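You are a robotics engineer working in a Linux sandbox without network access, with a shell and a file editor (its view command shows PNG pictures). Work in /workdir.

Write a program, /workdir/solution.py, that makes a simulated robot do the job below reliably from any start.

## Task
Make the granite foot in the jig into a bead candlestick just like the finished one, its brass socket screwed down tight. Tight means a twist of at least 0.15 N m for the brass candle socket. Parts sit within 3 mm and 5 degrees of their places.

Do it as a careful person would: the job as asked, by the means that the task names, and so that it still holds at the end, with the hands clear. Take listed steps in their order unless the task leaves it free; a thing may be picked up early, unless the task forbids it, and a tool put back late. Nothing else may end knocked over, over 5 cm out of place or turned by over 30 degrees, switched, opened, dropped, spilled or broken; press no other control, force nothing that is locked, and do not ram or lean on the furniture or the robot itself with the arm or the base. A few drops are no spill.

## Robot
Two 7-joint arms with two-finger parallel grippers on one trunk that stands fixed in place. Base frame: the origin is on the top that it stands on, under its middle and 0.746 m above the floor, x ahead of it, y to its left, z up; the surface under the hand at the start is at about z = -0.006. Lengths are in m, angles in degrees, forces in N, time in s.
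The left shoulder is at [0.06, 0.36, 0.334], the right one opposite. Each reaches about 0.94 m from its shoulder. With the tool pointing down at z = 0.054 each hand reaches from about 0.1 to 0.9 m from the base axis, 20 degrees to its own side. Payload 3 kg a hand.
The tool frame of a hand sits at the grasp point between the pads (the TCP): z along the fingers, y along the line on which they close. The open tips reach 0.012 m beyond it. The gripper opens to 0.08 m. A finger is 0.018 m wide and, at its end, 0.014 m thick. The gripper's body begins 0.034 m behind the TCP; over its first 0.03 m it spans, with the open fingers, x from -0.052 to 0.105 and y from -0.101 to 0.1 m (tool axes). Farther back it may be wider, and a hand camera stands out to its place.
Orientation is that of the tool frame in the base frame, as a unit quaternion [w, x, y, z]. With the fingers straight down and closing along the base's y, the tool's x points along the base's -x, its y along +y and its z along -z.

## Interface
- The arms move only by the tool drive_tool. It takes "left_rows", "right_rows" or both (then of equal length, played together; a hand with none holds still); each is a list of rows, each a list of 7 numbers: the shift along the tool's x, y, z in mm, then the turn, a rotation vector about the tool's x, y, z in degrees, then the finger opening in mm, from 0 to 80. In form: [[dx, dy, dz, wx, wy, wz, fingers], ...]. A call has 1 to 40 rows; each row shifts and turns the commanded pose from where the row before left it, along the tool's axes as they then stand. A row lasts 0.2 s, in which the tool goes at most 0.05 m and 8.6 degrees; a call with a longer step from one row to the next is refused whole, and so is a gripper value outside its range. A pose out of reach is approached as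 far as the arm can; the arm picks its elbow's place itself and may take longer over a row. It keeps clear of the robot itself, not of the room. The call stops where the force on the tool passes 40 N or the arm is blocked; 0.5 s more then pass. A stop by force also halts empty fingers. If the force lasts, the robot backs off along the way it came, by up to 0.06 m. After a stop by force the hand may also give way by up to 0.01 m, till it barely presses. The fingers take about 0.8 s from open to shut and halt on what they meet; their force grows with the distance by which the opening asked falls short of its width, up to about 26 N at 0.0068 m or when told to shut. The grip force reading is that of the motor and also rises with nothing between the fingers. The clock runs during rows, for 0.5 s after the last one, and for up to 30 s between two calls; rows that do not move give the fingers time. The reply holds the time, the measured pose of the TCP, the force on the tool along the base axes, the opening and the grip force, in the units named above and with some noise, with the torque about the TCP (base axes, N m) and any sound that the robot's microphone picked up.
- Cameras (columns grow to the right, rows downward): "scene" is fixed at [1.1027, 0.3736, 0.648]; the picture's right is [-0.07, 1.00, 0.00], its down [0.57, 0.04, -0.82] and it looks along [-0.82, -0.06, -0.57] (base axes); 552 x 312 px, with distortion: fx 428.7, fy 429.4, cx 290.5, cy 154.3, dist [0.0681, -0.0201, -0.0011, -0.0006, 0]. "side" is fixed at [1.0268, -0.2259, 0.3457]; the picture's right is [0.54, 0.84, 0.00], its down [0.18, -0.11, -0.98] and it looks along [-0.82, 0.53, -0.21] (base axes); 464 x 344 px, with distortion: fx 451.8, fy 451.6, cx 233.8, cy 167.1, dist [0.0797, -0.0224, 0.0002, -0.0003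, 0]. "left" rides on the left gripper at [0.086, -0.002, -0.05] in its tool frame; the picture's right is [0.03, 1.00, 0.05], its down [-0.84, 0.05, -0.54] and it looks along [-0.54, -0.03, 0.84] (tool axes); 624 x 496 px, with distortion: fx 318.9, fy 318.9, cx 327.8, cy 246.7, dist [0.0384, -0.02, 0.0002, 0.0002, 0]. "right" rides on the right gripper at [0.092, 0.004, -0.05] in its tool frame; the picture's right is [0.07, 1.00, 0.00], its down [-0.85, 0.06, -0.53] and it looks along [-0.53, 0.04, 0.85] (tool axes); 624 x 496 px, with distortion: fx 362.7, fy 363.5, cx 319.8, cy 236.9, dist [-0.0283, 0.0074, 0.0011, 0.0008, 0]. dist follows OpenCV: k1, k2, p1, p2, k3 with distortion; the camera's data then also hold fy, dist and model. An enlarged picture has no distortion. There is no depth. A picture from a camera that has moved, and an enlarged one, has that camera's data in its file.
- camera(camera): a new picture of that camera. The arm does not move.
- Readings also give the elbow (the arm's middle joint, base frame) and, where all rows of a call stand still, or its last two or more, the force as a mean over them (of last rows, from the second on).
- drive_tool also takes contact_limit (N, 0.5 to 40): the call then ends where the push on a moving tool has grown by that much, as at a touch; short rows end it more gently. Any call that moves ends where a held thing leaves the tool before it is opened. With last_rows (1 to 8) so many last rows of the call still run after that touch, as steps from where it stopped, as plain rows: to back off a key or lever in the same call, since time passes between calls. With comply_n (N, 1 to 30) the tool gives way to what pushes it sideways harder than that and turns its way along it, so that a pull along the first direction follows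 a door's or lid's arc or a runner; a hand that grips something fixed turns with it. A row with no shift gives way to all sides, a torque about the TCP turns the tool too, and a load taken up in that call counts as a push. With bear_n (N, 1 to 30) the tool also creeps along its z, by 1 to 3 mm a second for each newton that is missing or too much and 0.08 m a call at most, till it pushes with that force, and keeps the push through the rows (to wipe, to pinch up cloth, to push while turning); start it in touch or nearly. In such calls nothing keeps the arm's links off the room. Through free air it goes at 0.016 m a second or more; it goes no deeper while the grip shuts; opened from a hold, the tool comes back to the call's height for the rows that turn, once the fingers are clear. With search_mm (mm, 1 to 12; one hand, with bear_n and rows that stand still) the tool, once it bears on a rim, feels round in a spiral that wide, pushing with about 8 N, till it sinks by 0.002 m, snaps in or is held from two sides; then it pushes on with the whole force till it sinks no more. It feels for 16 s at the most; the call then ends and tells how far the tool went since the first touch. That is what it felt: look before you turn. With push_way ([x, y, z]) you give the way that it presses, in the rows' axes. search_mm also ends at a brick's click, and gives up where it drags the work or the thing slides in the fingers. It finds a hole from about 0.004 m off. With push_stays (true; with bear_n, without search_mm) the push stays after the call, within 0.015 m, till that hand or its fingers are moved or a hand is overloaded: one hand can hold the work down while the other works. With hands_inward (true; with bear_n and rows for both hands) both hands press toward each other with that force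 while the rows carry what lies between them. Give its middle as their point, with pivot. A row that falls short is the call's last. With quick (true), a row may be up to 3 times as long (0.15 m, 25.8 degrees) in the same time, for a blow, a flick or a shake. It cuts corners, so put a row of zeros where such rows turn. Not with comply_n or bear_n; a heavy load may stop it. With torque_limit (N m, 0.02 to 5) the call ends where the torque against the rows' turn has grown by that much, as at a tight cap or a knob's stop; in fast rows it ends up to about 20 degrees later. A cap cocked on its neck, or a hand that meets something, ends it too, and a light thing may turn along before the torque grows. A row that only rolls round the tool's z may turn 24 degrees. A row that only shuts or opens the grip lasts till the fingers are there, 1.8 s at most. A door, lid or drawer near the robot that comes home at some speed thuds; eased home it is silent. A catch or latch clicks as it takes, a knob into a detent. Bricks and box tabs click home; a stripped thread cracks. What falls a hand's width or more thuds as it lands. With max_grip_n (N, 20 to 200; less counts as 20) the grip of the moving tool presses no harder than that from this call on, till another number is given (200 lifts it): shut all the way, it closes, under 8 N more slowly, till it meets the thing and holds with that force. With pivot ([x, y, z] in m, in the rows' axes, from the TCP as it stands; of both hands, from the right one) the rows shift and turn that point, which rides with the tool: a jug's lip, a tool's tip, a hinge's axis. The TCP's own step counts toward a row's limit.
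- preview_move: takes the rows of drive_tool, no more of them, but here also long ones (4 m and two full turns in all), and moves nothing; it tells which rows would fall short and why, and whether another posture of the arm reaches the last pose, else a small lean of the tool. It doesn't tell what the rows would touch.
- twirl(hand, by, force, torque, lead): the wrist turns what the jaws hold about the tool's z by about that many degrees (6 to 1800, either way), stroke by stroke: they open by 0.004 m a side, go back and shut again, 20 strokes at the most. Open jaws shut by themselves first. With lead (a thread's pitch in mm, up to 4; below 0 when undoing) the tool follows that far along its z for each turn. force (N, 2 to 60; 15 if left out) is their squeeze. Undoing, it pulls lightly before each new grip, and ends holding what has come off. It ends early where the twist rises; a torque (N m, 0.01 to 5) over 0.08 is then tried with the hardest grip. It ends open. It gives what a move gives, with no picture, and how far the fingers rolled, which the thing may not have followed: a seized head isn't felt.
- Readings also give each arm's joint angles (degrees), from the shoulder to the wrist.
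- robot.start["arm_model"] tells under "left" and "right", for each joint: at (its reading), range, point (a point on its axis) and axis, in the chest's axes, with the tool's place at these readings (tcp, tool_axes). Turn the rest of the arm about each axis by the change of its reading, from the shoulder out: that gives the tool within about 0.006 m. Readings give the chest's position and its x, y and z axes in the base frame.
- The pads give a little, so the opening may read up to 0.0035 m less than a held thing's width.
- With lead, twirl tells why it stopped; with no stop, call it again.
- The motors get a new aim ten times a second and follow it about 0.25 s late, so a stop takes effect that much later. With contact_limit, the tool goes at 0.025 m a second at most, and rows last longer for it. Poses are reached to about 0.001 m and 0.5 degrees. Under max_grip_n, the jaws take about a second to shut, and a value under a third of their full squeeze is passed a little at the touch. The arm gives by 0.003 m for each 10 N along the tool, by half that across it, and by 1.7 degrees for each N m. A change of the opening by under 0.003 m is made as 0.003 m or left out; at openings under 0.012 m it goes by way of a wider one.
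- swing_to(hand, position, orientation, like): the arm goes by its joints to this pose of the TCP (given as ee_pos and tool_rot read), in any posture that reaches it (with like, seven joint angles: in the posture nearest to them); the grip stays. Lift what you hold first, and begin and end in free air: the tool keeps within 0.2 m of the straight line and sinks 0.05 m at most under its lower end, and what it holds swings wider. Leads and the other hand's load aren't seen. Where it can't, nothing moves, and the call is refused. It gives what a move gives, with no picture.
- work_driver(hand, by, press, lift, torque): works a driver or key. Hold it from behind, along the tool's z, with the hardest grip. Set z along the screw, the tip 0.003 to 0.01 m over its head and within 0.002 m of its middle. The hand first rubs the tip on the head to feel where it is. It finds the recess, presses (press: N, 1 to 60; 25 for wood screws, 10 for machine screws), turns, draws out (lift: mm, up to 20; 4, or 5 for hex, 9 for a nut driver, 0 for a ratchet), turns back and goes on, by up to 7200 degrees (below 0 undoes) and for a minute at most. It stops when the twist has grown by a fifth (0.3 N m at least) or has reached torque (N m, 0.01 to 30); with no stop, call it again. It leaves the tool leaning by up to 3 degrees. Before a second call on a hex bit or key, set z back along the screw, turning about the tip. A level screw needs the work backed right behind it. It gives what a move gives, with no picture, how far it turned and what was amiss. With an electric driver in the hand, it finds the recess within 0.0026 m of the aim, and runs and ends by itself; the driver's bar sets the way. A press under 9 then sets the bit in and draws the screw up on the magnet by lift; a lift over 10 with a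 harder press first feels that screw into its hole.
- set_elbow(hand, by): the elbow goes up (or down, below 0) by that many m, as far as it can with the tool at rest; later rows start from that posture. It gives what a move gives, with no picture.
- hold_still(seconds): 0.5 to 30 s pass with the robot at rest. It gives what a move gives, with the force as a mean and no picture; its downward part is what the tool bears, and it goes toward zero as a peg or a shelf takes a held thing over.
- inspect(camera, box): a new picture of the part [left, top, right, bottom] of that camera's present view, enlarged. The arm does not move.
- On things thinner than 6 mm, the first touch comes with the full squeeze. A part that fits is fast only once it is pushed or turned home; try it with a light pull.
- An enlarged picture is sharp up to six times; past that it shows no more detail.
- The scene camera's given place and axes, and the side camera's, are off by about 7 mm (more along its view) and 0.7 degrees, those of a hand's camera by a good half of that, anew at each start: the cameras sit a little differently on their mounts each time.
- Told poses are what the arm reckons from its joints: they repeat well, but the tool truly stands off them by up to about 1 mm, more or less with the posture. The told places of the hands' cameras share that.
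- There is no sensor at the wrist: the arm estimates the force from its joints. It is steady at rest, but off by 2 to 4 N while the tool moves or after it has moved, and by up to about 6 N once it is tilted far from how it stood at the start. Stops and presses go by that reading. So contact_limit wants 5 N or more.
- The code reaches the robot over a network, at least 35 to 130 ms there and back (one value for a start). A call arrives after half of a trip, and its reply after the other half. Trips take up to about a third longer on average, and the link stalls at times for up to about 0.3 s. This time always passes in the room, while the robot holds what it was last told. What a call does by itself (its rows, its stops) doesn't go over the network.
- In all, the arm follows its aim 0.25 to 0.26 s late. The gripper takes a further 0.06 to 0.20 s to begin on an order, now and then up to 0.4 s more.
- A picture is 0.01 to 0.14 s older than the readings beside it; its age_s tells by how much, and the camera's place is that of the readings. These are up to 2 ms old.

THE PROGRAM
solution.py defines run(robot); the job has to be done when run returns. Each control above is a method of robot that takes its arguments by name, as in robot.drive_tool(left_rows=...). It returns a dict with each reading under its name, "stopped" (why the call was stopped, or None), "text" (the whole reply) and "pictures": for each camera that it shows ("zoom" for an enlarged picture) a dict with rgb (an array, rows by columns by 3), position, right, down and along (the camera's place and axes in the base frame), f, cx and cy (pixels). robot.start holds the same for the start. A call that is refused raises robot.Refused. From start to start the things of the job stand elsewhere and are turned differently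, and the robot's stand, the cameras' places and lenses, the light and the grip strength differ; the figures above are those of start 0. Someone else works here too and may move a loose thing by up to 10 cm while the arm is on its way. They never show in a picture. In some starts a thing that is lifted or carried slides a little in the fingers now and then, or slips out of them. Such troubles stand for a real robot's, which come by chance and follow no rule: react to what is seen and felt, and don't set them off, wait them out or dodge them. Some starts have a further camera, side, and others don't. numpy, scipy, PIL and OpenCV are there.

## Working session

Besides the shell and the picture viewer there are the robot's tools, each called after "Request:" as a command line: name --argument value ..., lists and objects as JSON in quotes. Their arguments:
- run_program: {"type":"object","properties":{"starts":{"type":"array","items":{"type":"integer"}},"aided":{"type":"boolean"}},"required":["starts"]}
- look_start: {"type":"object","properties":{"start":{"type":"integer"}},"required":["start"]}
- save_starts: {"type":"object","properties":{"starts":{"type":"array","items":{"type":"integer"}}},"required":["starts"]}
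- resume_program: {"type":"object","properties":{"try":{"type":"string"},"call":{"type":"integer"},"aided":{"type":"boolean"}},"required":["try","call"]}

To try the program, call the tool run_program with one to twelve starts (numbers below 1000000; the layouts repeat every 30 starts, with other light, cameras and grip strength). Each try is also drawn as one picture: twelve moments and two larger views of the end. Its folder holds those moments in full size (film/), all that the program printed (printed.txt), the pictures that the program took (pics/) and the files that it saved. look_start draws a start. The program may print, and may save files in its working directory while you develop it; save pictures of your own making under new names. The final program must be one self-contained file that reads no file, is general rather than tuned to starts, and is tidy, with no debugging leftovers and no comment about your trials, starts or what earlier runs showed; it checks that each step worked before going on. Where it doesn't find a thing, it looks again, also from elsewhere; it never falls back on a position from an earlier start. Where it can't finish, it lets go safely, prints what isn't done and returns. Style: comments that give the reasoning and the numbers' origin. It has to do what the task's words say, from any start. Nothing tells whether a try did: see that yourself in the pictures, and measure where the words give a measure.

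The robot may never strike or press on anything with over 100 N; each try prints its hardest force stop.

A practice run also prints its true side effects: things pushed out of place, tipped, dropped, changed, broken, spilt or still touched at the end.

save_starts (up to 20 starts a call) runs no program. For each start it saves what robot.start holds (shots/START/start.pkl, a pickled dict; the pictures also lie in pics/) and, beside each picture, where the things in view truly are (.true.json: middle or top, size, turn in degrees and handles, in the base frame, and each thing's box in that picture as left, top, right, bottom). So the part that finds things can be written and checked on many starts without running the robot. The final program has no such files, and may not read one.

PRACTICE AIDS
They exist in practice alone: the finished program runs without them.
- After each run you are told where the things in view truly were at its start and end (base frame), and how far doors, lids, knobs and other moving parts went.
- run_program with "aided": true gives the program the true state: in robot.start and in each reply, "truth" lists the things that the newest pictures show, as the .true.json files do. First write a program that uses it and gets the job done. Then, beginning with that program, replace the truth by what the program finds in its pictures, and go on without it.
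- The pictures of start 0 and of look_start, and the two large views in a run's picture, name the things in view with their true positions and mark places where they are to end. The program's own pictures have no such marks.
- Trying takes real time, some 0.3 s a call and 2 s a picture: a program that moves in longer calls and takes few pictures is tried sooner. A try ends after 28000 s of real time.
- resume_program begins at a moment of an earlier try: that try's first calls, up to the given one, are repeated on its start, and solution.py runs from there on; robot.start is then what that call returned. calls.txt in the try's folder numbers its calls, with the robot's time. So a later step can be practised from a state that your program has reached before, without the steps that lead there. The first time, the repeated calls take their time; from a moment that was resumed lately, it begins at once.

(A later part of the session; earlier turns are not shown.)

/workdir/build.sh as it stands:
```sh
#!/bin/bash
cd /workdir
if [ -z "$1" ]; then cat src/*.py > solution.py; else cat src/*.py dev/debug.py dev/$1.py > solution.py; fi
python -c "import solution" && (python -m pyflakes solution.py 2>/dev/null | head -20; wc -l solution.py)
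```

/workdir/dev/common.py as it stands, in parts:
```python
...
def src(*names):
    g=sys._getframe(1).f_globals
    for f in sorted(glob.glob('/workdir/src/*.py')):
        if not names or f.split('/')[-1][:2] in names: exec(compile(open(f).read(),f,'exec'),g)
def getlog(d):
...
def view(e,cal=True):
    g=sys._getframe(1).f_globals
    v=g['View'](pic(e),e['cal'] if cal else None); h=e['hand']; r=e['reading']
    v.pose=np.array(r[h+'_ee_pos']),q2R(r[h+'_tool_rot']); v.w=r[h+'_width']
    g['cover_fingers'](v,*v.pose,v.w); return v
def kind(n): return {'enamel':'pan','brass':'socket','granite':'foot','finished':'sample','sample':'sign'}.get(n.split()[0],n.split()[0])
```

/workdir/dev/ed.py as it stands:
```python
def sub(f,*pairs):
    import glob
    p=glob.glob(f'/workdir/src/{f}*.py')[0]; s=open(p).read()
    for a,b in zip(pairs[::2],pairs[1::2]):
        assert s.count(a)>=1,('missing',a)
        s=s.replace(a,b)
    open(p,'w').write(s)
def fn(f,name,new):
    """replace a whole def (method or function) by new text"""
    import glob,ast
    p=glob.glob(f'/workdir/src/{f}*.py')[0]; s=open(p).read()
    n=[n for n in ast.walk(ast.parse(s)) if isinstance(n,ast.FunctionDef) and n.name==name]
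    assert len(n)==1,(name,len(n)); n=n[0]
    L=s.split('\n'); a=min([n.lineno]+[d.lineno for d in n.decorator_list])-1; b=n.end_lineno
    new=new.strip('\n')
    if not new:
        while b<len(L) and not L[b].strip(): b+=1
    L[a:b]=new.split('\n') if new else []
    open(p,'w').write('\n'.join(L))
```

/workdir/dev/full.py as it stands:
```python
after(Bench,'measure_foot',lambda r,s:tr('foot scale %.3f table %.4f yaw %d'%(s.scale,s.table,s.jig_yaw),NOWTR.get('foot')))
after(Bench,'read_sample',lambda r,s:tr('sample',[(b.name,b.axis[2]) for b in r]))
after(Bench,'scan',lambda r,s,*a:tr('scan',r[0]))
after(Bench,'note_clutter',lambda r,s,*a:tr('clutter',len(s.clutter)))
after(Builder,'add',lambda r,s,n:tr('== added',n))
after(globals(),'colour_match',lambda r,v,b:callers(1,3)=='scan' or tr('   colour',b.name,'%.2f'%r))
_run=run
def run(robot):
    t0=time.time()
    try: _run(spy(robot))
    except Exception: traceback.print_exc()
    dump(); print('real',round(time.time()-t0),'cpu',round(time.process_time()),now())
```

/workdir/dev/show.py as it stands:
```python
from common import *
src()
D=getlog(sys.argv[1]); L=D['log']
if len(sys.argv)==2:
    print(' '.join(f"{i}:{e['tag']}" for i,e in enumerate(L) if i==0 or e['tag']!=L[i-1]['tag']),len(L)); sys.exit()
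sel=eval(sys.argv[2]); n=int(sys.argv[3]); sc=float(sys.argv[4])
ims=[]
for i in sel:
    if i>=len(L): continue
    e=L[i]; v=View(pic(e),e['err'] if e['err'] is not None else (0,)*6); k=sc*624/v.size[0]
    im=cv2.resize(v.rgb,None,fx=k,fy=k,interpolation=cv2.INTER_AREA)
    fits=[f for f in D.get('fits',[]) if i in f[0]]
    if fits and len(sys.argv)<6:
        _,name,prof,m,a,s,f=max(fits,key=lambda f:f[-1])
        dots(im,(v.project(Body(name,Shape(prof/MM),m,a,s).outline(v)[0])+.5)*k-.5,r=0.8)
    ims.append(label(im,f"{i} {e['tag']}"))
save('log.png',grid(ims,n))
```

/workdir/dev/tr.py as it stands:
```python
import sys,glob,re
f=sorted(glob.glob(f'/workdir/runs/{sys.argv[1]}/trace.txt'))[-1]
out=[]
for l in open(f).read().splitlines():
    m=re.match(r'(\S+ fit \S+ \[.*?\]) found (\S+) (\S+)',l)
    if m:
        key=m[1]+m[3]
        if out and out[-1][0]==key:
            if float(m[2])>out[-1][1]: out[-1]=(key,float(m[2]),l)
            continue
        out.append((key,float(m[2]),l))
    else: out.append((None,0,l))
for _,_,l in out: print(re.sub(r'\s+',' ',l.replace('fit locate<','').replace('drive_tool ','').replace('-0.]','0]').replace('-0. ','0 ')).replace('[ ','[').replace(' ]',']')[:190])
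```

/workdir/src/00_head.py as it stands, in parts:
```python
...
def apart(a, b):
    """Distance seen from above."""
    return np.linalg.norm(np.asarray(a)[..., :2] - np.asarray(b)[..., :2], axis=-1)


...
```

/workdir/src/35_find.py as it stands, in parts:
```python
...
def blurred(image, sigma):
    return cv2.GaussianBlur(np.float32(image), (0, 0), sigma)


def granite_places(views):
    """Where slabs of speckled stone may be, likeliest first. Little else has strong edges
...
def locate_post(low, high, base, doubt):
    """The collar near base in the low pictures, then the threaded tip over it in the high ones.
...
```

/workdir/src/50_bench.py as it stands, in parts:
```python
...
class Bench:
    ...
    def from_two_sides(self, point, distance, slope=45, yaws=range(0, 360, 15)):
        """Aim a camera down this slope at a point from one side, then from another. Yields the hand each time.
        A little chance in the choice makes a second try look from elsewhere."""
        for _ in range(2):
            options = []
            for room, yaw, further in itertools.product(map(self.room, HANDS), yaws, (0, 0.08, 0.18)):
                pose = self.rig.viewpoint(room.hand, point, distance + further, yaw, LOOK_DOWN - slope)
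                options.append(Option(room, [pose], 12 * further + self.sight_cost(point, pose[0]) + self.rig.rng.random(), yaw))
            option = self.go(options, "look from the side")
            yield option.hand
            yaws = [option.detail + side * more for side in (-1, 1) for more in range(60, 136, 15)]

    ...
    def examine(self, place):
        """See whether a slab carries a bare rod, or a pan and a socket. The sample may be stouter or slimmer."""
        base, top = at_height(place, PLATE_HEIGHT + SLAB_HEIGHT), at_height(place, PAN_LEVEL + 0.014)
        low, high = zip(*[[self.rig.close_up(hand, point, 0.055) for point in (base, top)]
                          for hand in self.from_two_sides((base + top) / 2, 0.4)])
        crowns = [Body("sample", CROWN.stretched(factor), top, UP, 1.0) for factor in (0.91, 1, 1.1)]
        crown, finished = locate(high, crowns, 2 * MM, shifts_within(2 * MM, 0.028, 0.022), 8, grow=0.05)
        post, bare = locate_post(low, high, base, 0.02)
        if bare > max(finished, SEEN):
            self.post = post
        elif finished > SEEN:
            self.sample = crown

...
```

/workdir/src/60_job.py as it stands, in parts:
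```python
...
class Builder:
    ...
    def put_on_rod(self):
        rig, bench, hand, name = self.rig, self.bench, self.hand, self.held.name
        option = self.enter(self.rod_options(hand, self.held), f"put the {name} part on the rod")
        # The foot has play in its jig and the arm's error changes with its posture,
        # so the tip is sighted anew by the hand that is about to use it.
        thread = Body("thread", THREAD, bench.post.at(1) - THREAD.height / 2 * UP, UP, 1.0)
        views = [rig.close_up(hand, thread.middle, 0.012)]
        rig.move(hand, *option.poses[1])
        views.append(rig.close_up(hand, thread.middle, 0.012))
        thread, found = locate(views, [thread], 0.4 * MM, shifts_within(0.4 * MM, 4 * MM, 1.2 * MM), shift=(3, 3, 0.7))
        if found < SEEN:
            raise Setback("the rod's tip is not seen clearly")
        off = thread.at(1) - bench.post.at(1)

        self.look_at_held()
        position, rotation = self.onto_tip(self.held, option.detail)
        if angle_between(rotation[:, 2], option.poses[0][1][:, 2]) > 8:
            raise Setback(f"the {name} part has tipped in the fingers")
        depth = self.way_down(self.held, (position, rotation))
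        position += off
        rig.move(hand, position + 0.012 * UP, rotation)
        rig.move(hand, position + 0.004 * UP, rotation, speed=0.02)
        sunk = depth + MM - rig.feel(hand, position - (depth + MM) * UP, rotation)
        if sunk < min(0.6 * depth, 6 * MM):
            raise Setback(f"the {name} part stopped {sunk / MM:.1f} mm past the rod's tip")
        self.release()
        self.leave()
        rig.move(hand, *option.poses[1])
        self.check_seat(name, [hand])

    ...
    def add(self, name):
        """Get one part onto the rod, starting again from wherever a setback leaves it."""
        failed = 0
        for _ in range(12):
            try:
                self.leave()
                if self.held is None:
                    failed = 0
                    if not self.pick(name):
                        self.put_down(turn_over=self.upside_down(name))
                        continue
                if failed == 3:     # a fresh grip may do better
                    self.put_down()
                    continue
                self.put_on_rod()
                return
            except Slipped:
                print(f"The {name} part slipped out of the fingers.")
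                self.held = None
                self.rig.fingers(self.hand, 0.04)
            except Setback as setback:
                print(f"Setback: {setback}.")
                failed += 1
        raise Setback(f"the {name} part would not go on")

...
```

View /workdir/view/log.png

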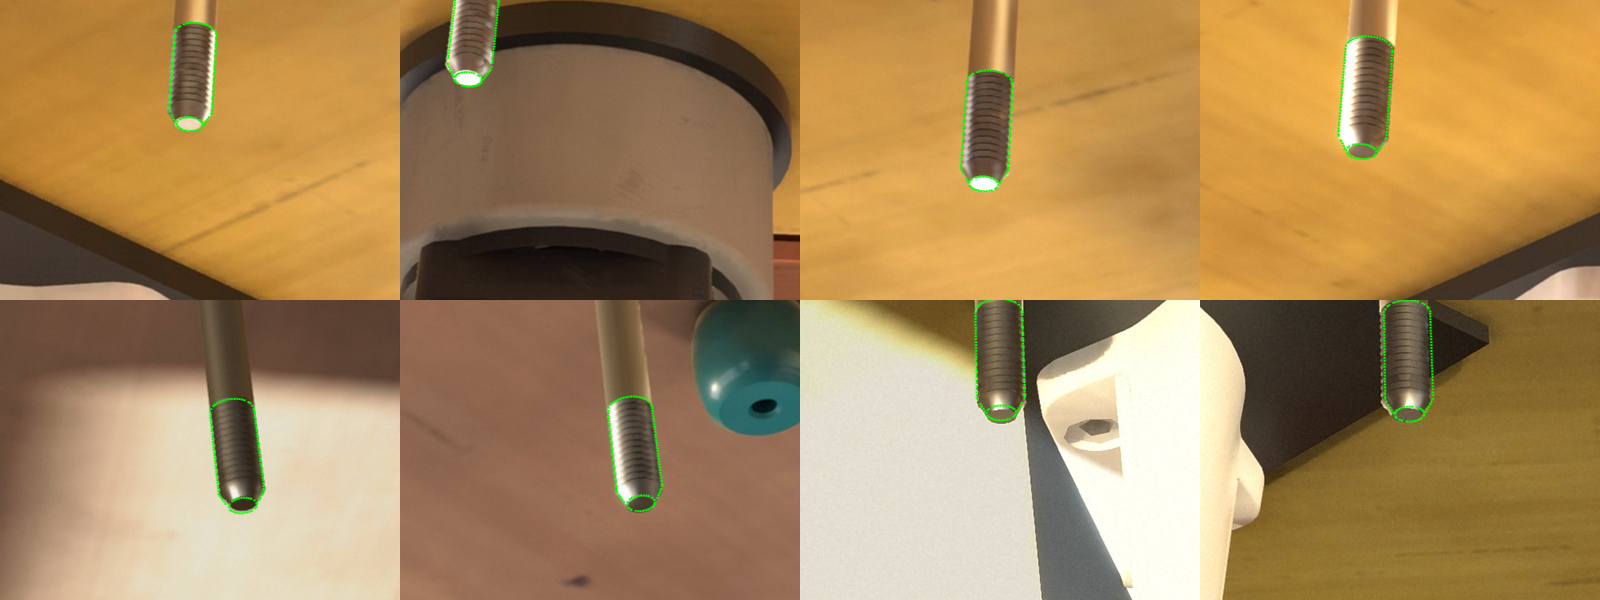

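```bash
cd /workdir && sed -i "s/'read_sample'/'read_candlestick'/; s/(b.name,b.axis\[2\])/b.name+'+-'[int(b.axis[2]<0)]/" dev/full.py && sed -i 's/thread = Body("thread", THREAD, bench.post.at(1) - THREAD.height \/ 2 \* UP, UP, 1.0)/thread = Body("thread", THREAD, bench.post.at(1 - THREAD.height \/ POST.height \/ 2), UP, bench.scale)/' src/60_job.py && sed -i 's/for _ in range(12):/for _ in range(TRIES):/; s/^PITCH = /TRIES = 12              # for each part\nPITCH = /' src/60_job.py && echo "TRIES=5" >> dev/full.py && ./build.sh full
```

```text
1938 solution.py
```

Request:
run_program --starts '[50,39]' --aided true

```text
start 50: the program ran to its end; ended at 459 s after 293 calls; force stops 0; side effects: none; picture: runs/017_start50/film.png
truly, at the start (base frame, m): teal clay bead middle [0.368, 0.123, 0.004], turned 103.0 degrees; cream clay bead middle [0.328, -0.12, 0.001], turned -61.0 degrees; red clay bead middle [0.201, -0.161, 0.006], turned -37.0 degrees; yellow clay bead middle [0.403, 0.057, 0.002], turned 47.0 degrees; blue clay bead middle [0.282, 0.206, 0.002], turned 173.0 degrees; enamel drip pan middle [0.428, -0.033, -0.003], turned 124.0 degrees; brass candle socket middle [0.478, -0.154, 0.006], turned -135.0 degrees; sample sign middle [0.549, 0.155, 0.01], turned -26.0 degrees; finished candlestick middle [0.561, -0.022, 0.078], turned -90.0 degrees; purple clay bead middle [0.301, 0.29, 0.004], turned -64.0 degrees; green clay bead middle [0.267, 0.14, 0.006], turned -141.0 degrees; granite foot middle [0.281, -0.013, 0.077], turned -92.0 degrees
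truly, at the end (base frame, m): teal clay bead middle [0.368, 0.123, 0.004], turned 103.0 degrees; cream clay bead middle [0.328, -0.12, 0.001], turned -61.0 degrees; red clay bead middle [0.201, -0.161, 0.006], turned -37.0 degrees; yellow clay bead middle [0.403, 0.057, 0.002], turned 47.0 degrees; blue clay bead middle [0.282, 0.206, 0.002], turned 173.0 degrees; enamel drip pan middle [0.428, -0.033, -0.003], turned 124.0 degrees; brass candle socket middle [0.478, -0.154, 0.006], turned -135.0 degrees
Stopped because did not find the foot in its jig. Not done: the beads, pan, socket, tightening.
real 403 cpu 124 459/158

start 39: the program ran to its end; ended at 126 s after 98 calls; force stops 0; side effects: none; picture: runs/017_start39/film.png
truly, at the start (base frame, m): teal clay bead middle [0.318, -0.02, 0.005], turned -50.0 degrees; cream clay bead middle [0.474, -0.078, 0.003], turned 25.0 degrees; red clay bead middle [0.254, -0.182, 0.007], turned -44.0 degrees; yellow clay bead middle [0.519, -0.348, 0.004], turned -18.0 degrees; blue clay bead middle [0.454, -0.315, 0.004], turned -63.0 degrees; enamel drip pan middle [0.319, -0.237, -0.002], turned -6.0 degrees; brass candle socket middle [0.581, -0.066, 0.007], turned 169.0 degrees; green clay bead middle [0.52, -0.282, 0.007], turned 178.0 degrees; purple clay bead middle [0.627, -0.369, 0.005], turned -169.0 degrees; sample sign middle [0.431, -0.566, 0.012], turned 121.0 degrees; granite foot middle [0.407, -0.179, 0.076], turned 141.0 degrees; finished candlestick middle [0.213, -0.418, 0.09], turned 117.0 degrees
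truly, at the end (base frame, m): teal clay bead middle [0.318, -0.02, 0.005], turned -50.0 degrees; cream clay bead middle [0.474, -0.078, 0.003], turned 25.0 degrees; red clay bead middle [0.254, -0.182, 0.007], turned -44.0 degrees; yellow clay bead middle [0.519, -0.348, 0.004], turned -18.0 degrees; blue clay bead middle [0.454, -0.315, 0.004], turned -63.0 degrees; enamel drip pan middle [0.319, -0.237, -0.002], turned -6.0 degrees; brass candle socket middle [0.581, -0.066, 0.007], turned 169.0 degrees
Trying again, because not every bead of the candlestick is clear.
Trying again, because not every bead of the candlestick is clear.
Trying again, because not every bead of the candlestick is clear.
Trying again, because not every bead of the candlestick is clear.
Stopped because not every bead of the candlestick is clear. Not done: the beads, pan, socket, tightening.
real 122 cpu 34 126/58
```

```bash
cd /workdir/dev && python tr.py 017_start50 | grep -v -E "went|fingers" | head -12;  python tr.py 017_start50 | grep -c "locate_post.*collar"; python tr.py 017_start39 | grep -v -E "went|fingers" | head -16; python show.py 017_start50 "range(30,34)" 4 0.6; cp ../view/log.png ../view/a.png; python show.py 017_start39 "range(48,52)" 4 0.6; python -c "
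import cv2,numpy as np
cv2.imwrite('../view/log.png',np.vstack([cv2.imread('../view/a.png'),cv2.imread('../view/log.png')]))"
```

```text
23/16 cal left [2. 3.6 -4.9 9.7 5.6 4.2]
57/30 cal right [-0.8 3.5 2.9 7.5 1.6 1.8]
71/34 examine [31, 33] found 0.05 sample at [316.5 -22.6 148.1] axis [0 0 1.] s 0.976 err [-244.5 -0.6 5.5]
71/34 locate_post [30, 32] found 0.11 collar at [309.6 -24.4 23.7] axis [0 0. 1.] s 1.019 err [28.6 -11.4 -53.3]
71/34 locate_post [31, 33] found 0.02 thread at [311.6 -22.2 156.4] axis [0. 0. 1.] s 1.014 err [30.6 -9.2 9.4]
84/38 examine [35, 37] found 0.61 sample at [560.4 -22.1 144.4] axis [0. 0. 1.] s 0.929 err [-0.6 -0.1 -1.]
84/38 locate_post [34, 36] found 0.14 collar at [560. -24.9 15.8] axis [0 0. 1.] s 1.036 err [279. -11.9 -61.2]
84/38 locate_post [35, 37] found 0.25 thread at [560.6 -21.9 146.8] axis [0 0. 1.] s 0.985 err [279.6 -8.9 -0.3]
97/42 examine [39, 41] found 0.06 sample at [566.5 175.1 171.5] axis [0. 0. 1.] s 0.985 err [5.5 197.1 27.2]
97/42 locate_post [38, 40] found 0.05 collar at [524.6 166.1 17.7] axis [0 0. 1.] s 0.894 err [243.6 179.1 -59.3]
97/42 locate_post [39, 41] found 0.03 thread at [522.9 169.8 133.8] axis [0 0 1.] s 0.891 err [241.9 182.8 -13.8]
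112/46 examine [43, 45] found 0.06 sample at [800.7 -188.2 157.4] axis [0. 0 1.] s 0.983 err [239.7 -166.2 15.]
18
10/6 !! go<look_down could not get into place to look down: no posture is clear
10/6 !! look_down<check_cameras no camera gets over the place to be looked at
24/20 cal left [-1.5 0.9 -0.2 -0.6 -2.6 2.5]
52/34 cal right [-1.2 -0.2 1.8 -1.8 0.4 0.8]
65/38 examine [35, 37] found 0.04 sample at [390.3 -208.9 137.7] axis [0. 0. 1.] s 1.003 err [177.3 209.1 -27.2]
65/38 locate_post [34, 36] found 0.42 collar at [406.7 -177.9 23.9] axis [0. 0 1.] s 0.946 err [-0.3 1.1 -52.1]
65/38 locate_post [35, 37] found 0.64 thread at [407.1 -177.9 144.9] axis [0 0 1.] s 0.947 err [0.1 1.1 0.6]
77/42 examine [39, 41] found 0.71 sample at [213.2 -417.1 165.6] axis [0 0 1.] s 0.954 err [0.2 0.9 -0.4]
77/42 locate_post [38, 40] found 0.13 collar at [212.5 -417.5 17.9] axis [0. 0 1.] s 1.025 err [-194.5 -238.5 -58.1]
77/42 locate_post [39, 41] found 0.12 thread at [209.9 -418.2 146.] axis [0 0. 1.] s 1.078 err [-197.1 -239.2 2.5]
87/48 locate_post [42, 45] found 0.40 collar at [406.8 -178.2 24.5] axis [0. 0 1.] s 0.947 err [-0.2 0.8 -51.5]
87/48 locate_post [43, 46] found 0.69 thread at [406.8 -178.5 145.] axis [0 0 1.] s 0.947 err [-0.2 0.5 0.7]
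87/48 foot scale 0.944 table -0.0063 yaw 50 {'name': 'granite foot', 'centre': [0.407, -0.179, 0.076], 'size': [0.068, 0.068, 0.149], 'yaw': 141.0, 'tilt': 0, 'foot_top_z': [0.002, 0.15]}
94/50 !! read_beads<read_candlestick not every bead of the candlestick is clear
101/52 !! read_beads<read_candlestick not every bead of the candlestick is clear
107/54 !! read_beads<read_candlestick not every bead of the candlestick is clear
```

View /workdir/view/log.png

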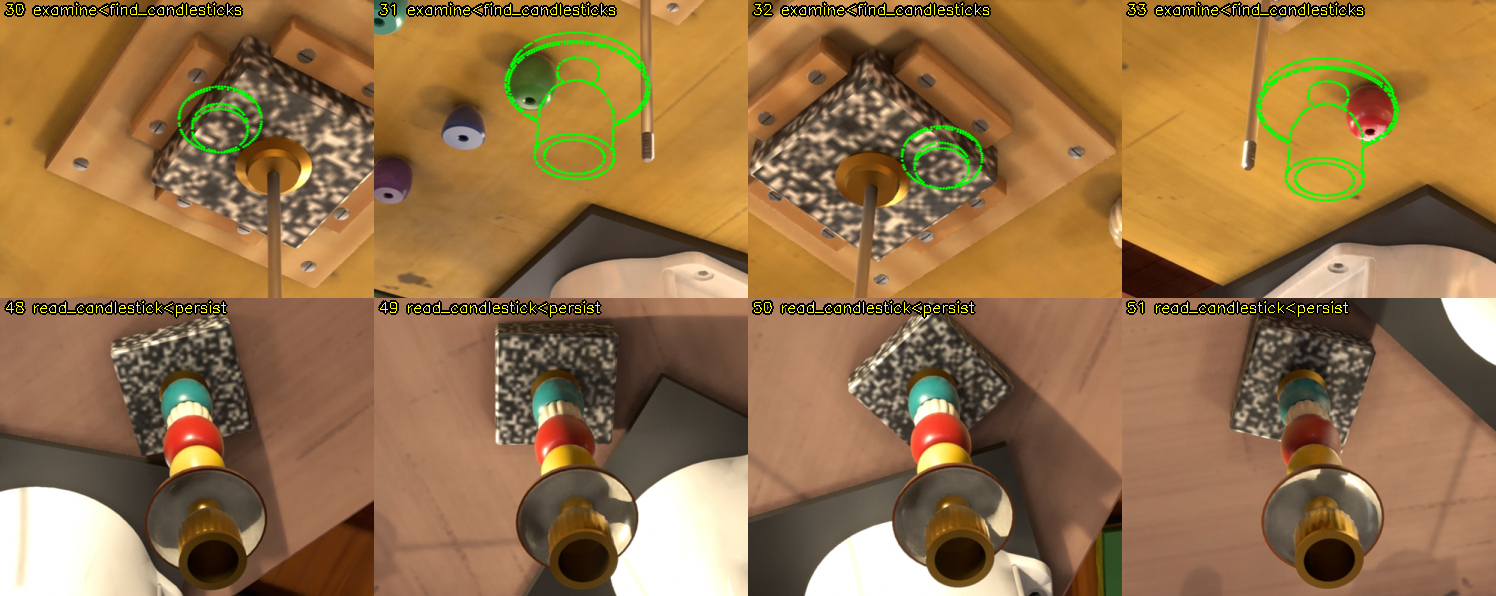

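```bash
cd /workdir/dev && python - <<'EOF'
from ed import *
sub('50','LOOK_DOWN - slope)','LOOK_DOWN - 90 + slope)','locate_post(low, high, base, 0.02)','locate_post(low, high, base, 0.026)')
sub('35','(0, 0), sigma)','(0, 0), sigma, borderType=cv2.BORDER_CONSTANT)')
EOF
cat > t.py <<'EOF'
from common import *
src()
for r in ('015_start50','017_start50','017_start39','015_start33','014_start30'):
    D=getlog(r); L=D['log']; T={kind(n):t for n,t in D['truth'].items()}
    P=granite_places([view(e) for e in L if 'quarters<check' in e['tag']])
    print([(int(apart(p,T['foot']['centre'])*1000),int(apart(p,T['sample']['centre'])*1000)) for p in P])
EOF
python t.py; cd ..; ./build.sh full
```

```text
[(6, 276), (271, 10), (291, 164)]
[(1, 280), (267, 12), (302, 165)]
[(1, 306), (297, 10)]
[(2, 276), (254, 20), (298, 101)]
[(0, 268), (260, 8), (367, 107), (335, 148), (566, 361)]
1938 solution.py
```

Request:
run_program --starts '[50,39]' --aided true

```text
start 50: the program ran to its end; ended at 111 s after 80 calls; force stops 0; side effects: none; picture: runs/018_start50/film.png
truly, at the start (base frame, m): teal clay bead middle [0.368, 0.123, 0.004], turned 103.0 degrees; cream clay bead middle [0.328, -0.12, 0.001], turned -61.0 degrees; red clay bead middle [0.201, -0.161, 0.006], turned -37.0 degrees; yellow clay bead middle [0.403, 0.057, 0.002], turned 47.0 degrees; blue clay bead middle [0.282, 0.206, 0.002], turned 173.0 degrees; enamel drip pan middle [0.428, -0.033, -0.003], turned 124.0 degrees; brass candle socket middle [0.478, -0.154, 0.006], turned -135.0 degrees; sample sign middle [0.549, 0.155, 0.01], turned -26.0 degrees; finished candlestick middle [0.561, -0.022, 0.078], turned -90.0 degrees; purple clay bead middle [0.301, 0.29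, 0.004], turned -64.0 degrees; green clay bead middle [0.267, 0.14, 0.006], turned -141.0 degrees; granite foot middle [0.281, -0.013, 0.077], turned -92.0 degrees
truly, at the end (base frame, m): teal clay bead middle [0.368, 0.123, 0.004], turned 103.0 degrees; cream clay bead middle [0.328, -0.12, 0.001], turned -61.0 degrees; red clay bead middle [0.201, -0.161, 0.006], turned -37.0 degrees; yellow clay bead middle [0.403, 0.057, 0.002], turned 47.0 degrees; blue clay bead middle [0.282, 0.206, 0.002], turned 173.0 degrees; enamel drip pan middle [0.428, -0.033, -0.003], turned 124.0 degrees; brass candle socket middle [0.478, -0.154, 0.006], turned -135.0 degrees; finished candlestick middle [0.561, -0.022, 0.078], turned -90.0 degrees; sample sign middle [0.549, 0.155, 0.01], turned -26.0 degrees; green clay bead middle [0.267, 0.14, 0.006], turned -141.0 degrees; granite foot middle [0.281, -0.013, 0.077], turned -92.0 degrees; purple clay bead middle [0.301, 0.29, 0.004], turned -64.0 degrees
Traceback (most recent call last):
  File "solution.py", line 1935, in run
    try: _run(spy(robot))
         ~~~~^^^^^^^^^^^^
  File "solution.py", line 1847, in run
    beads = persist(bench.read_candlestick, bench.sample, bench.table)
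  File "solution.py", line 1834, in persist
    return step(*arguments)
  File "solution.py", line 1893, in wrapped
    r=old(*a,**k); fn(r,*a,**k); return r
                   ~~^^^^^^^^^^
TypeError: <lambda>() takes 2 positional arguments but 4 were given
real 109 cpu 29 110/46

start 39: the program ran to its end; ended at 99 s after 80 calls; force stops 0; side effects: none; picture: runs/018_start39/film.png
truly, at the start (base frame, m): teal clay bead middle [0.318, -0.02, 0.005], turned -50.0 degrees; cream clay bead middle [0.474, -0.078, 0.003], turned 25.0 degrees; red clay bead middle [0.254, -0.182, 0.007], turned -44.0 degrees; yellow clay bead middle [0.519, -0.348, 0.004], turned -18.0 degrees; blue clay bead middle [0.454, -0.315, 0.004], turned -63.0 degrees; enamel drip pan middle [0.319, -0.237, -0.002], turned -6.0 degrees; brass candle socket middle [0.581, -0.066, 0.007], turned 169.0 degrees; green clay bead middle [0.52, -0.282, 0.007], turned 178.0 degrees; purple clay bead middle [0.627, -0.369, 0.005], turned -169.0 degrees; sample sign middle [0.431, -0.566, 0.012], turned 121.0 degrees; granite foot middle [0.407, -0.179, 0.076], turned 141.0 degrees; finished candlestick middle [0.213, -0.418, 0.09], turned 117.0 degrees
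truly, at the end (base frame, m): teal clay bead middle [0.318, -0.02, 0.005], turned -50.0 degrees; cream clay bead middle [0.474, -0.078, 0.003], turned 25.0 degrees; red clay bead middle [0.254, -0.182, 0.007], turned -44.0 degrees; yellow clay bead middle [0.519, -0.348, 0.004], turned -18.0 degrees; blue clay bead middle [0.454, -0.315, 0.004], turned -63.0 degrees; enamel drip pan middle [0.319, -0.237, -0.002], turned -6.0 degrees; brass candle socket middle [0.581, -0.066, 0.007], turned 169.0 degrees; finished candlestick middle [0.213, -0.418, 0.09], turned 117.0 degrees; green clay bead middle [0.52, -0.282, 0.007], turned 178.0 degrees; granite foot middle [0.407, -0.179, 0.076], turned 141.0 degrees; sample sign middle [0.431, -0.566, 0.012], turned 121.0 degrees; purple clay bead middle [0.627, -0.369, 0.005], turned -169.0 degrees
Traceback (most recent call last):
  File "solution.py", line 1935, in run
    try: _run(spy(robot))
         ~~~~^^^^^^^^^^^^
  File "solution.py", line 1847, in run
    beads = persist(bench.read_candlestick, bench.sample, bench.table)
  File "solution.py", line 1834, in persist
    return step(*arguments)
  File "solution.py", line 1893, in wrapped
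    r=old(*a,**k); fn(r,*a,**k); return r
                   ~~^^^^^^^^^^
TypeError: <lambda>() takes 2 positional arguments but 4 were given
real 108 cpu 29 99/50
```

```bash
cd /workdir && python - <<'EOF'
s=open('dev/debug.py').read()
s=s.replace("        r=old(*a,**k); fn(r,*a,**k); return r\n","        r=old(*a,**k)\n        try: fn(r,*a,**k)\n        except Exception as e: TRACE.append('HOOK ERROR %s %r'%(name,e))\n        return r\n")
open('dev/debug.py','w').write(s)
s=open('dev/full.py').read().replace("'read_candlestick',lambda r,s:","'read_candlestick',lambda r,s,*a:")
open('dev/full.py','w').write(s)
EOF
./build.sh full
```

```text
1941 solution.py
```

Request:
run_program --starts '[50,39]' --aided true

```text
start 50: the program ran to its end; ended at 522 s after 366 calls; force stops 0; side effects: none; picture: runs/019_start50/film.png
truly, at the start (base frame, m): teal clay bead middle [0.368, 0.123, 0.004], turned 103.0 degrees; cream clay bead middle [0.328, -0.12, 0.001], turned -61.0 degrees; red clay bead middle [0.201, -0.161, 0.006], turned -37.0 degrees; yellow clay bead middle [0.403, 0.057, 0.002], turned 47.0 degrees; blue clay bead middle [0.282, 0.206, 0.002], turned 173.0 degrees; enamel drip pan middle [0.428, -0.033, -0.003], turned 124.0 degrees; brass candle socket middle [0.478, -0.154, 0.006], turned -135.0 degrees; sample sign middle [0.549, 0.155, 0.01], turned -26.0 degrees; finished candlestick middle [0.561, -0.022, 0.078], turned -90.0 degrees; purple clay bead middle [0.301, 0.29, 0.004], turned -64.0 degrees; green clay bead middle [0.267, 0.14, 0.006], turned -141.0 degrees; granite foot middle [0.281, -0.013, 0.077], turned -92.0 degrees
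truly, at the end (base frame, m): teal clay bead middle [0.28, -0.013, 0.039], turned 117.0 degrees; cream clay bead middle [0.28, -0.013, 0.061], turned -17.0 degrees; red clay bead middle [0.28, -0.012, 0.085], turned -24.0 degrees; yellow clay bead middle [0.28, -0.013, 0.11], turned 22.0 degrees; blue clay bead middle [0.28, -0.012, 0.131], turned 159.0 degrees; enamel drip pan middle [0.28, -0.013, 0.147], turned 114.0 degrees; brass candle socket middle [0.312, -0.215, 0.005], turned 56.0 degrees
Setback: the rod's tip is not seen clearly.
Setback: the rod's tip is not seen clearly.
Setback: the rod's tip is not seen clearly.
Setback: the socket part is no longer where it was seen.
Stopped because the socket part would not go on. Not done: socket, tightening.
real 521 cpu 141 521/160

start 39: the program ran to its end; ended at 577 s after 357 calls; force stops 0; side effects: none; picture: runs/019_start39/film.png
truly, at the start (base frame, m): teal clay bead middle [0.318, -0.02, 0.005], turned -50.0 degrees; cream clay bead middle [0.474, -0.078, 0.003], turned 25.0 degrees; red clay bead middle [0.254, -0.182, 0.007], turned -44.0 degrees; yellow clay bead middle [0.519, -0.348, 0.004], turned -18.0 degrees; blue clay bead middle [0.454, -0.315, 0.004], turned -63.0 degrees; enamel drip pan middle [0.319, -0.237, -0.002], turned -6.0 degrees; brass candle socket middle [0.581, -0.066, 0.007], turned 169.0 degrees; green clay bead middle [0.52, -0.282, 0.007], turned 178.0 degrees; purple clay bead middle [0.627, -0.369, 0.005], turned -169.0 degrees; sample sign middle [0.431, -0.566, 0.012], turned 121.0 degrees; granite foot middle [0.407, -0.179, 0.076], turned 141.0 degrees; finished candlestick middle [0.213, -0.418, 0.09], turned 117.0 degrees
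truly, at the end (base frame, m): teal clay bead middle [0.406, -0.179, 0.039], turned -79.0 degrees; cream clay bead middle [0.406, -0.179, 0.061], turned 42.0 degrees; red clay bead middle [0.406, -0.178, 0.084], turned -44.0 degrees; yellow clay bead middle [0.407, -0.178, 0.108], turned -33.0 degrees; blue clay bead middle [0.406, -0.178, 0.129], turned -48.0 degrees; enamel drip pan middle [0.406, -0.178, 0.144], turned 9.0 degrees; brass candle socket middle [0.406, -0.179, 0.16], turned -123.0 degrees
The candlestick is built and its socket is tight.
real 674 cpu 98 577/142
```

```bash
cd /workdir/dev && python tr.py 019_start39 | grep -v -E "went look|calibrate|colour|scan|examine|locate_post" | grep -v "confirm.*\(purple\|green\)" | sed -E 's/ at \[[^]]*\]//; s/<add//' | sed -n '14,200p' | cut -c1-150 | awk '!/twirl/ || ++n%4==1 || /twist/'
```

```text
98/64 confirm [63] found 0.18 cream axis [-0.04 0.04 1.] s 0.942 err [-76.3 -23.8 8.7]
115/69 confirm [68] found 0.75 teal axis [0. -0.01 1.] s 0.948 err [-0.2 1.1 1.]
115/69 clutter 0
123/69 went grip the teal part right cost 1.5 tilt 38 (np.float64(0.04044004338092583), True) [61. 27. -4. 123. -10. 67. -11.]
125/69 fingers<pick w 40.0 g 0.0 F [-0.1, 1.2, -0.9] 
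125/70 confirm [69] found 0.79 teal axis [0 0. 1.] s 0.943 err [0.7 0.3 1.]
129/70 feel<pick w 40.0 g 0.0 F [0.3, 1.8, -0.5] 
131/70 fingers<pick w 27.4 g 17.9 F [0.2, 1.8, -0.5] 
135/70 went put the teal part on the rod right cost 1.1 tilt 38 45 [31. 9. 0 121. -9. 87. -11.]
136/72 put_on_rod [70, 71] found 0.54 thread axis [0 0 1.] s 0.944 err [0 0.6 2.6]
136/73 look_at_held [72] found 0.70 teal axis [0 0 1.] s 0.942 err [0.9 0. 0.6]
145/73 feel<put_on_rod w 27.4 g 18.0 F [0.8, -0.1, 0.2] 
146/73 fingers<release w 39.4 g 0.1 F [0.7, 0.5, 0.6] 
151/74 check_seat [73] found 0.62 teal axis [0 0. 1.] s 0.944 err [0.4 1.1 0.7]
151/74 == added teal
154/79 confirm [78] found 0.36 cream axis [0.02 0.01 1.] s 0.938 err [0.2 0.5 0.2]
154/80 confirm [79] found 0.19 cream axis [0.04 0.05 1.] s 0.940 err [-71.8 -23.2 8.7]
154/81 confirm [80] found 0.17 cream axis [-0.77 0.64 -0.03] s 0.945 err [15.1 -93.4 11.3]
154/82 confirm [81] found 0.18 cream axis [-0.96 0.29 -0.05] s 0.947 err [134.8 2.7 2.8]
154/82 clutter 11
164/82 went grip the cream part right cost 1.6 tilt 38 (np.float64(0.03602523878208762), True) [35. 37. 1. 104. -6. 77. -5.]
166/82 fingers<pick w 36.2 g 0.1 F [0.0, 2.2, -0.2] 
166/83 confirm [82] found 0.43 cream axis [0.01 0.03 1.] s 0.937 err [-0.2 0.2 0.2]
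170/83 feel<pick w 36.2 g 0.1 F [-0.8, 0.6, 0.7] 
172/83 fingers<pick w 23.3 g 17.7 F [-0.9, 0.6, 0.8] 
176/83 went put the cream part on the rod right cost 1.7 tilt 37 60 [36. 7. -2. 124. -15. 83. -20.]
177/85 put_on_rod [83, 84] found 0.60 thread axis [0 0 1.] s 0.944 err [-0.2 0.8 2.9]
177/86 look_at_held [85] found 0.51 cream axis [0.05 0.02 1.] s 0.934 err [0 1.1 -2.6]
185/86 feel<put_on_rod w 23.3 g 17.6 F [0.8, 0.9, 0.1] 
187/86 fingers<release w 35.3 g 0.0 F [1.1, 1.1, -0.2] 
192/87 check_seat [86] found 0.35 cream axis [0.01 0. 1.] s 0.944 err [0.3 0.6 2.4]
192/87 == added cream
194/92 confirm [91] found 0.68 red axis [-0.01 0.01 1.] s 0.940 err [0.6 0.9 0.4]
194/92 clutter 0
201/92 went grip the red part right cost 0.9 tilt 38 (np.float64(0.042074374353345455), True) [52. 9. -9. 153. 0. 56. -2.]
202/92 fingers<pick w 42.2 g 0.0 F [-0.4, 1.1, 0.6] 
202/93 confirm [92] found 0.70 red axis [0 0. 1.] s 0.946 err [0.4 0.4 0.4]
207/93 feel<pick w 42.2 g 0.2 F [0.0, 2.0, -1.2] 
208/93 fingers<pick w 29.3 g 17.5 F [0.1, 1.8, -1.1] 
213/93 went put the red part on the rod right cost 0.8 tilt 38 45 [30. 9. 1. 121. -9. 87. -11.]
215/95 put_on_rod [93, 94] found 0.54 thread axis [0. 0. 1.] s 0.944 err [0.2 0.7 2.]
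215/96 look_at_held [95] found 0.61 red axis [-0.02 0 1.] s 0.945 err [0.4 1. 0.3]
222/96 feel<put_on_rod w 29.3 g 18.0 F [0.2, 1.6, -0.5] 
223/96 fingers<release w 41.3 g 0.0 F [-0.1, 1.6, -0.3] 
228/97 check_seat [96] found 0.61 red axis [-0.01 0 1.] s 0.944 err [-0.1 0.9 1.4]
228/97 == added red
231/102 confirm [101] found 0.78 yellow axis [0 0.01 1.] s 0.951 err [0.2 -0.2 0.1]
231/102 clutter 2
241/102 went grip the yellow part right cost 1.3 tilt 25 (np.float64(0.0384422594520482), True) [1. 24. 1. 125. 0. 55. 1.]
242/102 fingers<pick w 38.3 g 0.0 F [2.2, 0.2, 0.1] 
242/103 confirm [102] found 0.79 yellow axis [0. 0 1.] s 0.948 err [0.3 -0.3 0.1]
247/103 feel<pick w 38.3 g 0.0 F [1.6, -0.6, -0.5] 
248/103 fingers<pick w 25.2 g 17.5 F [1.6, -0.6, -0.3] 
252/103 went put the yellow part on the rod right cost 1.2 tilt 25 345 [19. -6. -1. 141. 14. 67. 25.]
254/105 put_on_rod [103, 104] found 0.53 thread axis [0 0 1.] s 0.944 err [0.2 0.4 3.]
254/106 look_at_held [105] found 0.58 yellow axis [-0.01 -0.01 1.] s 0.946 err [1.1 0.2 -0.2]
259/106 feel<put_on_rod w 25.2 g 16.7 F [0.4, 1.0, -0.5] 
261/106 fingers<release w 37.2 g 0.1 F [0.0, 1.2, -0.6] 
264/107 check_seat [106] found 0.62 yellow axis [0. 0 1.] s 0.944 err [-0.4 0.9 2.4]
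264/107 == added yellow
266/112 confirm [111] found 0.77 blue axis [0.01 0 1.] s 0.954 err [-0.8 0.6 0.1]
266/112 clutter 0
274/112 went grip the blue part right cost 0.8 tilt 25 (np.float64(0.03947734071749108), True) [5. 16. -1. 139. 11. 49. 10.]
275/112 fingers<pick w 40.2 g 0.0 F [0.5, 1.4, -1.6] 
275/113 confirm [112] found 0.77 blue axis [-0.01 0 1.] s 0.950 err [-0.1 0.3 0.1]
280/113 feel<pick w 40.2 g 0.0 F [-0.4, 0.4, -0.8] 
281/113 fingers<pick w 26.4 g 17.8 F [-0.9, 0.7, -0.2] 
285/113 went put the blue part on the rod right cost 0.7 tilt 25 0 [25. -3. -4. 137. 9. 71. 16.]
286/115 put_on_rod [113, 114] found 0.70 thread axis [0. 0. 1.] s 0.944 err [0.2 0.6 2.4]
286/116 look_at_held [115] found 0.65 blue axis [0 0. 1.] s 0.949 err [0.8 0.5 -0.4]
292/116 feel<put_on_rod w 26.4 g 17.7 F [0.1, 0.5, -0.9] 
293/116 fingers<release w 38.4 g 0.0 F [-0.2, 0.7, -0.7] 
297/117 check_seat [116] found 0.67 blue axis [-0.01 0. 1.] s 0.944 err [-0.1 1.2 1.9]
297/117 == added blue
298/122 confirm [121] found 0.95 pan axis [0. 0 1.] s 0.953 err [0.5 0.4 0.9]
298/122 clutter 0
320/122 went grip the pan part left cost 1.4 tilt 25 (np.float64(0.06496802319680661), True) [73. 47. -2. 86. -19. 66. -38.]
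322/122 fingers<pick w 65.0 g 0.0 F [-0.4, 0.3, -1.0] 
322/123 confirm [122] found 0.92 pan axis [0. 0 1.] s 0.949 err [0.3 0.5 0.9]
326/123 feel<pick w 65.0 g 0.2 F [-1.6, -1.0, -0.1] 
327/123 fingers<pick w 51.8 g 17.5 F [-1.5, -1.0, 0.1] 
331/123 went put the pan part on the rod left cost 0.2 tilt 25 255 [64. 33. 1. 84. -17. 83. -35.]
332/125 put_on_rod [123, 124] found 0.75 thread axis [0 0 1.] s 0.944 err [0.9 1.7 4.7]
332/126 look_at_held [125] found 0.86 pan axis [0. 0. 1.] s 0.949 err [0.4 0.6 0.4]
337/126 feel<put_on_rod w 51.8 g 17.7 F [0.4, -1.4, -0.2] 
338/126 fingers<release w 63.8 g 0.1 F [1.2, -0.7, -0.3] 
342/127 check_seat [126] found 0.84 pan axis [0 0 1.] s 0.944 err [0.6 0.6 2.2]
342/127 == added pan
344/132 confirm [131] found 0.54 socket axis [0.98 -0.19 0] s 0.944 err [-0.3 1.7 0.4]
344/132 clutter 75
353/132 went grip the socket part left cost 2.0 tilt -24 (np.float64(0.039369794463692515), True) [35. 56. 2. 68. 8. 78. -158.]
355/132 fingers<pick w 39.8 g 0.1 F [-0.1, 0.9, 1.1] 
355/133 confirm [132] found 0.59 socket axis [0.98 -0.19 0.] s 0.942 err [0.5 0.5 0.4]
359/133 feel<pick w 39.8 g 0.0 F [-0.2, -0.1, -0.3] 
361/133 fingers<pick w 26.6 g 17.6 F [2.0, 1.0, 1.6] 
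371/133 went put the socket part on the rod left cost 2.3 tilt 66 30 [35. 45. -1. 74. 56. 99. 52.]
373/135 put_on_rod [133, 134] found 0.33 thread axis [0. 0. 1.] s 0.944 err [0.7 0.8 1.5]
373/136 look_at_held [135] found 0.45 socket axis [-0.01 -0.04 1.] s 0.942 err [0.1 1.4 0.5]
378/136 feel<put_on_rod w 26.6 g 18.1 F [0.5, 0.1, 4.4] 
379/136 fingers<release w 38.8 g 0.2 F [1.4, -0.9, 3.1] 
383/137 check_seat [136] found 0.56 socket axis [0. 0. 1.] s 0.944 err [0.1 1.1 0.8]
383/137 == added socket
388/137 went screw the socket down left cost 5.4 tilt 0 150 [73. 23. -17. 105. 8. 54. 97.]
389/137 fingers<screw_down w 35.8 g 0.1 F [1.5, 1.8, 0.2] 
389/138 screw_down [137] found 0.53 socket axis [0 0 1.] s 0.946 err [-0.5 0.3 0.4]
393/138 feel<screw_down w 35.8 g 0.1 F [0.7, 0.5, 0.3] 
401/138 twirl screw_down w 41.9 g 0.0 F [0.5, 0.6, -1.0] 150.0 2
445/138 twirl screw_down w 42.0 g 0.0 F [0.3, 0.0, -0.4] 150.0 2
489/138 twirl screw_down w 42.2 g 0.1 F [2.2, -0.8, -1.8] 150.0 2
541/138 twirl screw_down w 42.1 g 0.0 F [1.8, -0.3, -2.5] the twist at the wrist rose to the torque asked for 107.0 3
556/138 twirl screw_down w 42.2 g 0.0 F [1.5, 0.0, -1.2] the twist at the wrist rose to the torque asked for 2.0 2
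568/142 check_whole [139, 141] found 0.51 socket axis [0 0 1.] s 0.944 err [0.3 1.1 0.4]
```

```bash
cd /workdir/dev && python tr.py 019_start50 | sed -n '/added pan/,$p' | grep -v -E "went look|colour|scan" | cut -c1-170; python tr.py 019_start50 | grep -E "look_at_held|put_on_rod \[|check_seat" | awk '{printf "%s %s ", $1, $2; for(i=1;i<=NF;i++) if($i=="found") printf "%s %s | ", $(i+1), $(i+2)}'
```

```text
404/136 == added pan
409/141 confirm [140] found 0.48 socket at [477.2 -154. 5.3] axis [0.71 0.71 -0.02] s 0.979 err [-0.8 0 -0.7]
409/141 clutter 187
409/141 !! go<enter could not get into place to grip the socket part: no posture is clear
422/141 went grip the socket part left cost 2.6 tilt 12 (np.float64(0.040380856990318084), True) [48. 40. 0. 101. 19. 40. 79.]
424/141 fingers<pick at [483.9 -147.3 74.4] w 39.9 g 0.0 F [-1.4, -0.6, -1.7] 
424/142 confirm [141] found 0.63 socket at [477.6 -153.8 5.3] axis [0.7 0.71 0] s 0.981 err [-0.4 0.2 -0.7]
429/142 feel<pick at [483.9 -146.9 8.7] w 39.9 g 0.0 F [-0.2, -2.3, 1.2] 
431/142 fingers<pick at [483.9 -146.9 8.8] w 27.3 g 19.4 F [-0.2, -2.2, 1.3] 
443/142 went put the socket part on the rod left cost 2.8 tilt -78 135 [52. 44. 0 82. 9. 131. -173.]
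445/144 put_on_rod [142, 143] found 0.07 thread at [284.8 -17.2 146.5] axis [0 0. 1.] s 0.977 err [4.8 -4.2 -0.6]
445/144 !! put_on_rod<add the rod's tip is not seen clearly
447/144 went put the socket part on the rod left cost 2.0 tilt -78 135 [52. 44. 0 82. 9. 131. -173.]
449/146 put_on_rod [144, 145] found 0.07 thread at [285.4 -16.2 146.5] axis [0 0. 1.] s 0.977 err [5.4 -3.2 -0.6]
449/146 !! put_on_rod<add the rod's tip is not seen clearly
451/146 went put the socket part on the rod left cost 2.0 tilt -78 135 [52. 44. 0 82. 9. 131. -173.]
452/148 put_on_rod [146, 147] found 0.08 thread at [285.2 -11.6 146.5] axis [0 0. 1.] s 0.977 err [5.2 1.4 -0.7]
452/148 !! put_on_rod<add the rod's tip is not seen clearly
454/149 look_at_held [148] found 0.70 socket at [284.1 -44.3 207.4] axis [0.01 0.01 1.] s 0.982 err [0.1 0.7 0.4]
461/149 went put the socket part down left cost 0.6 tilt 12 None [70. 42. -3. 93. 1. 56. -8.]
465/149 feel<put_down at [312.8 -232.6 9.5] w 27.3 g 18.5 F [-0.2, 0.1, -3.0] stopped in row 14 (left hand): the force on the tool changed by as muc 
466/149 fingers<release at [312.8 -232.6 9.5] w 39.3 g 0.0 F [-0.4, 0.1, -3.3] 
470/154 confirm [153] found 0.23 socket at [351.2 -559. 5.3] axis [0.99 0.17 0] s 0.977 err [39.2 -344. 0.3]
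470/155 confirm [154] found 0.15 socket at [286.6 -59.5 14.1] axis [-1. 0. 0.02] s 0.976 err [-25.4 155.5 9.1]
470/156 confirm [155] found 0.34 socket at [145.6 -538. 5.3] axis [0.92 -0.4 0.05] s 0.970 err [-166.4 -323. 0.3]
470/157 confirm [156] found 0.17 socket at [153.5 -523. 5.3] axis [0.9 -0.44 0.01] s 0.980 err [-158.5 -308. 0.3]
470/158 confirm [157] found 0.11 socket at [354.6 -536.2 9.2] axis [0.01 -0.03 1.] s 0.981 err [42.6 -321.2 4.2]
470/158 clutter 1
497/158 went grip the socket part right cost 2.7 tilt 45 (np.float64(0.04014021734792602), True) [-63. 6. 13. 162. -24. 56. -5.]
498/158 fingers<pick at [154.9 -542.2 72.9] w 40.3 g 0.1 F [1.3, 0.2, -1.2] 
498/159 confirm [158] found 0.29 socket at [147.1 -546.3 5.3] axis [-0.9 0.45 0.01] s 0.990 err [-164.9 -331.3 0.3]
507/159 went grip the socket part right cost 6.2 tilt 0 (np.float64(0.04071894634523493), True) [-22. 10. -57. 163. -145. -14. 94.]
508/159 fingers<pick at [141.2 -543.4 74.3] w 40.3 g 0.1 F [-0.4, -0.4, -0.3] 
508/160 confirm [159] found 0.16 socket at [151.4 -540.4 5.3] axis [-0.3 -0.94 -0.14] s 0.967 err [-160.6 -325.4 0.3]
508/160 !! pick<add the socket part is no longer where it was seen
508/160 !! add the socket part would not go on
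157/69 put_on_rod 0.55 thread | 157/70 look_at_held 0.73 teal | 173/71 check_seat 0.57 teal | 236/89 put_on_rod 0.59 thread | 236/90 look_at_held 0.52 cream | 251/91 check_seat 0.32 cream | 274/99 put_on_rod 0.52 thread | 274/100 look_at_held 0.63 red | 288/101 check_seat 0.57 red | 320/110 put_on_rod 0.56 thread | 320/111 look_at_held 0.71 yellow | 331/112 check_seat 0.61 yellow | 358/122 put_on_rod 0.62 thread | 358/123 look_at_held 0.73 blue | 369/124 check_seat 0.64 blue | 395/134 put_on_rod 0.80 thread | 395/135 look_at_held 0.86 pan | 404/136 check_seat 0.89 pan | 445/144 put_on_rod 0.07 thread | 449/146 put_on_rod 0.07 thread | 452/148 put_on_rod 0.08 thread | 454/149 look_at_held 0.70 socket | 
```

```bash
cd /workdir/dev && python show.py 019_start50 "[142,143,148,153,149,151,155,158,150,152,137,138]" 4 0.6
```

```text
(no output)
```

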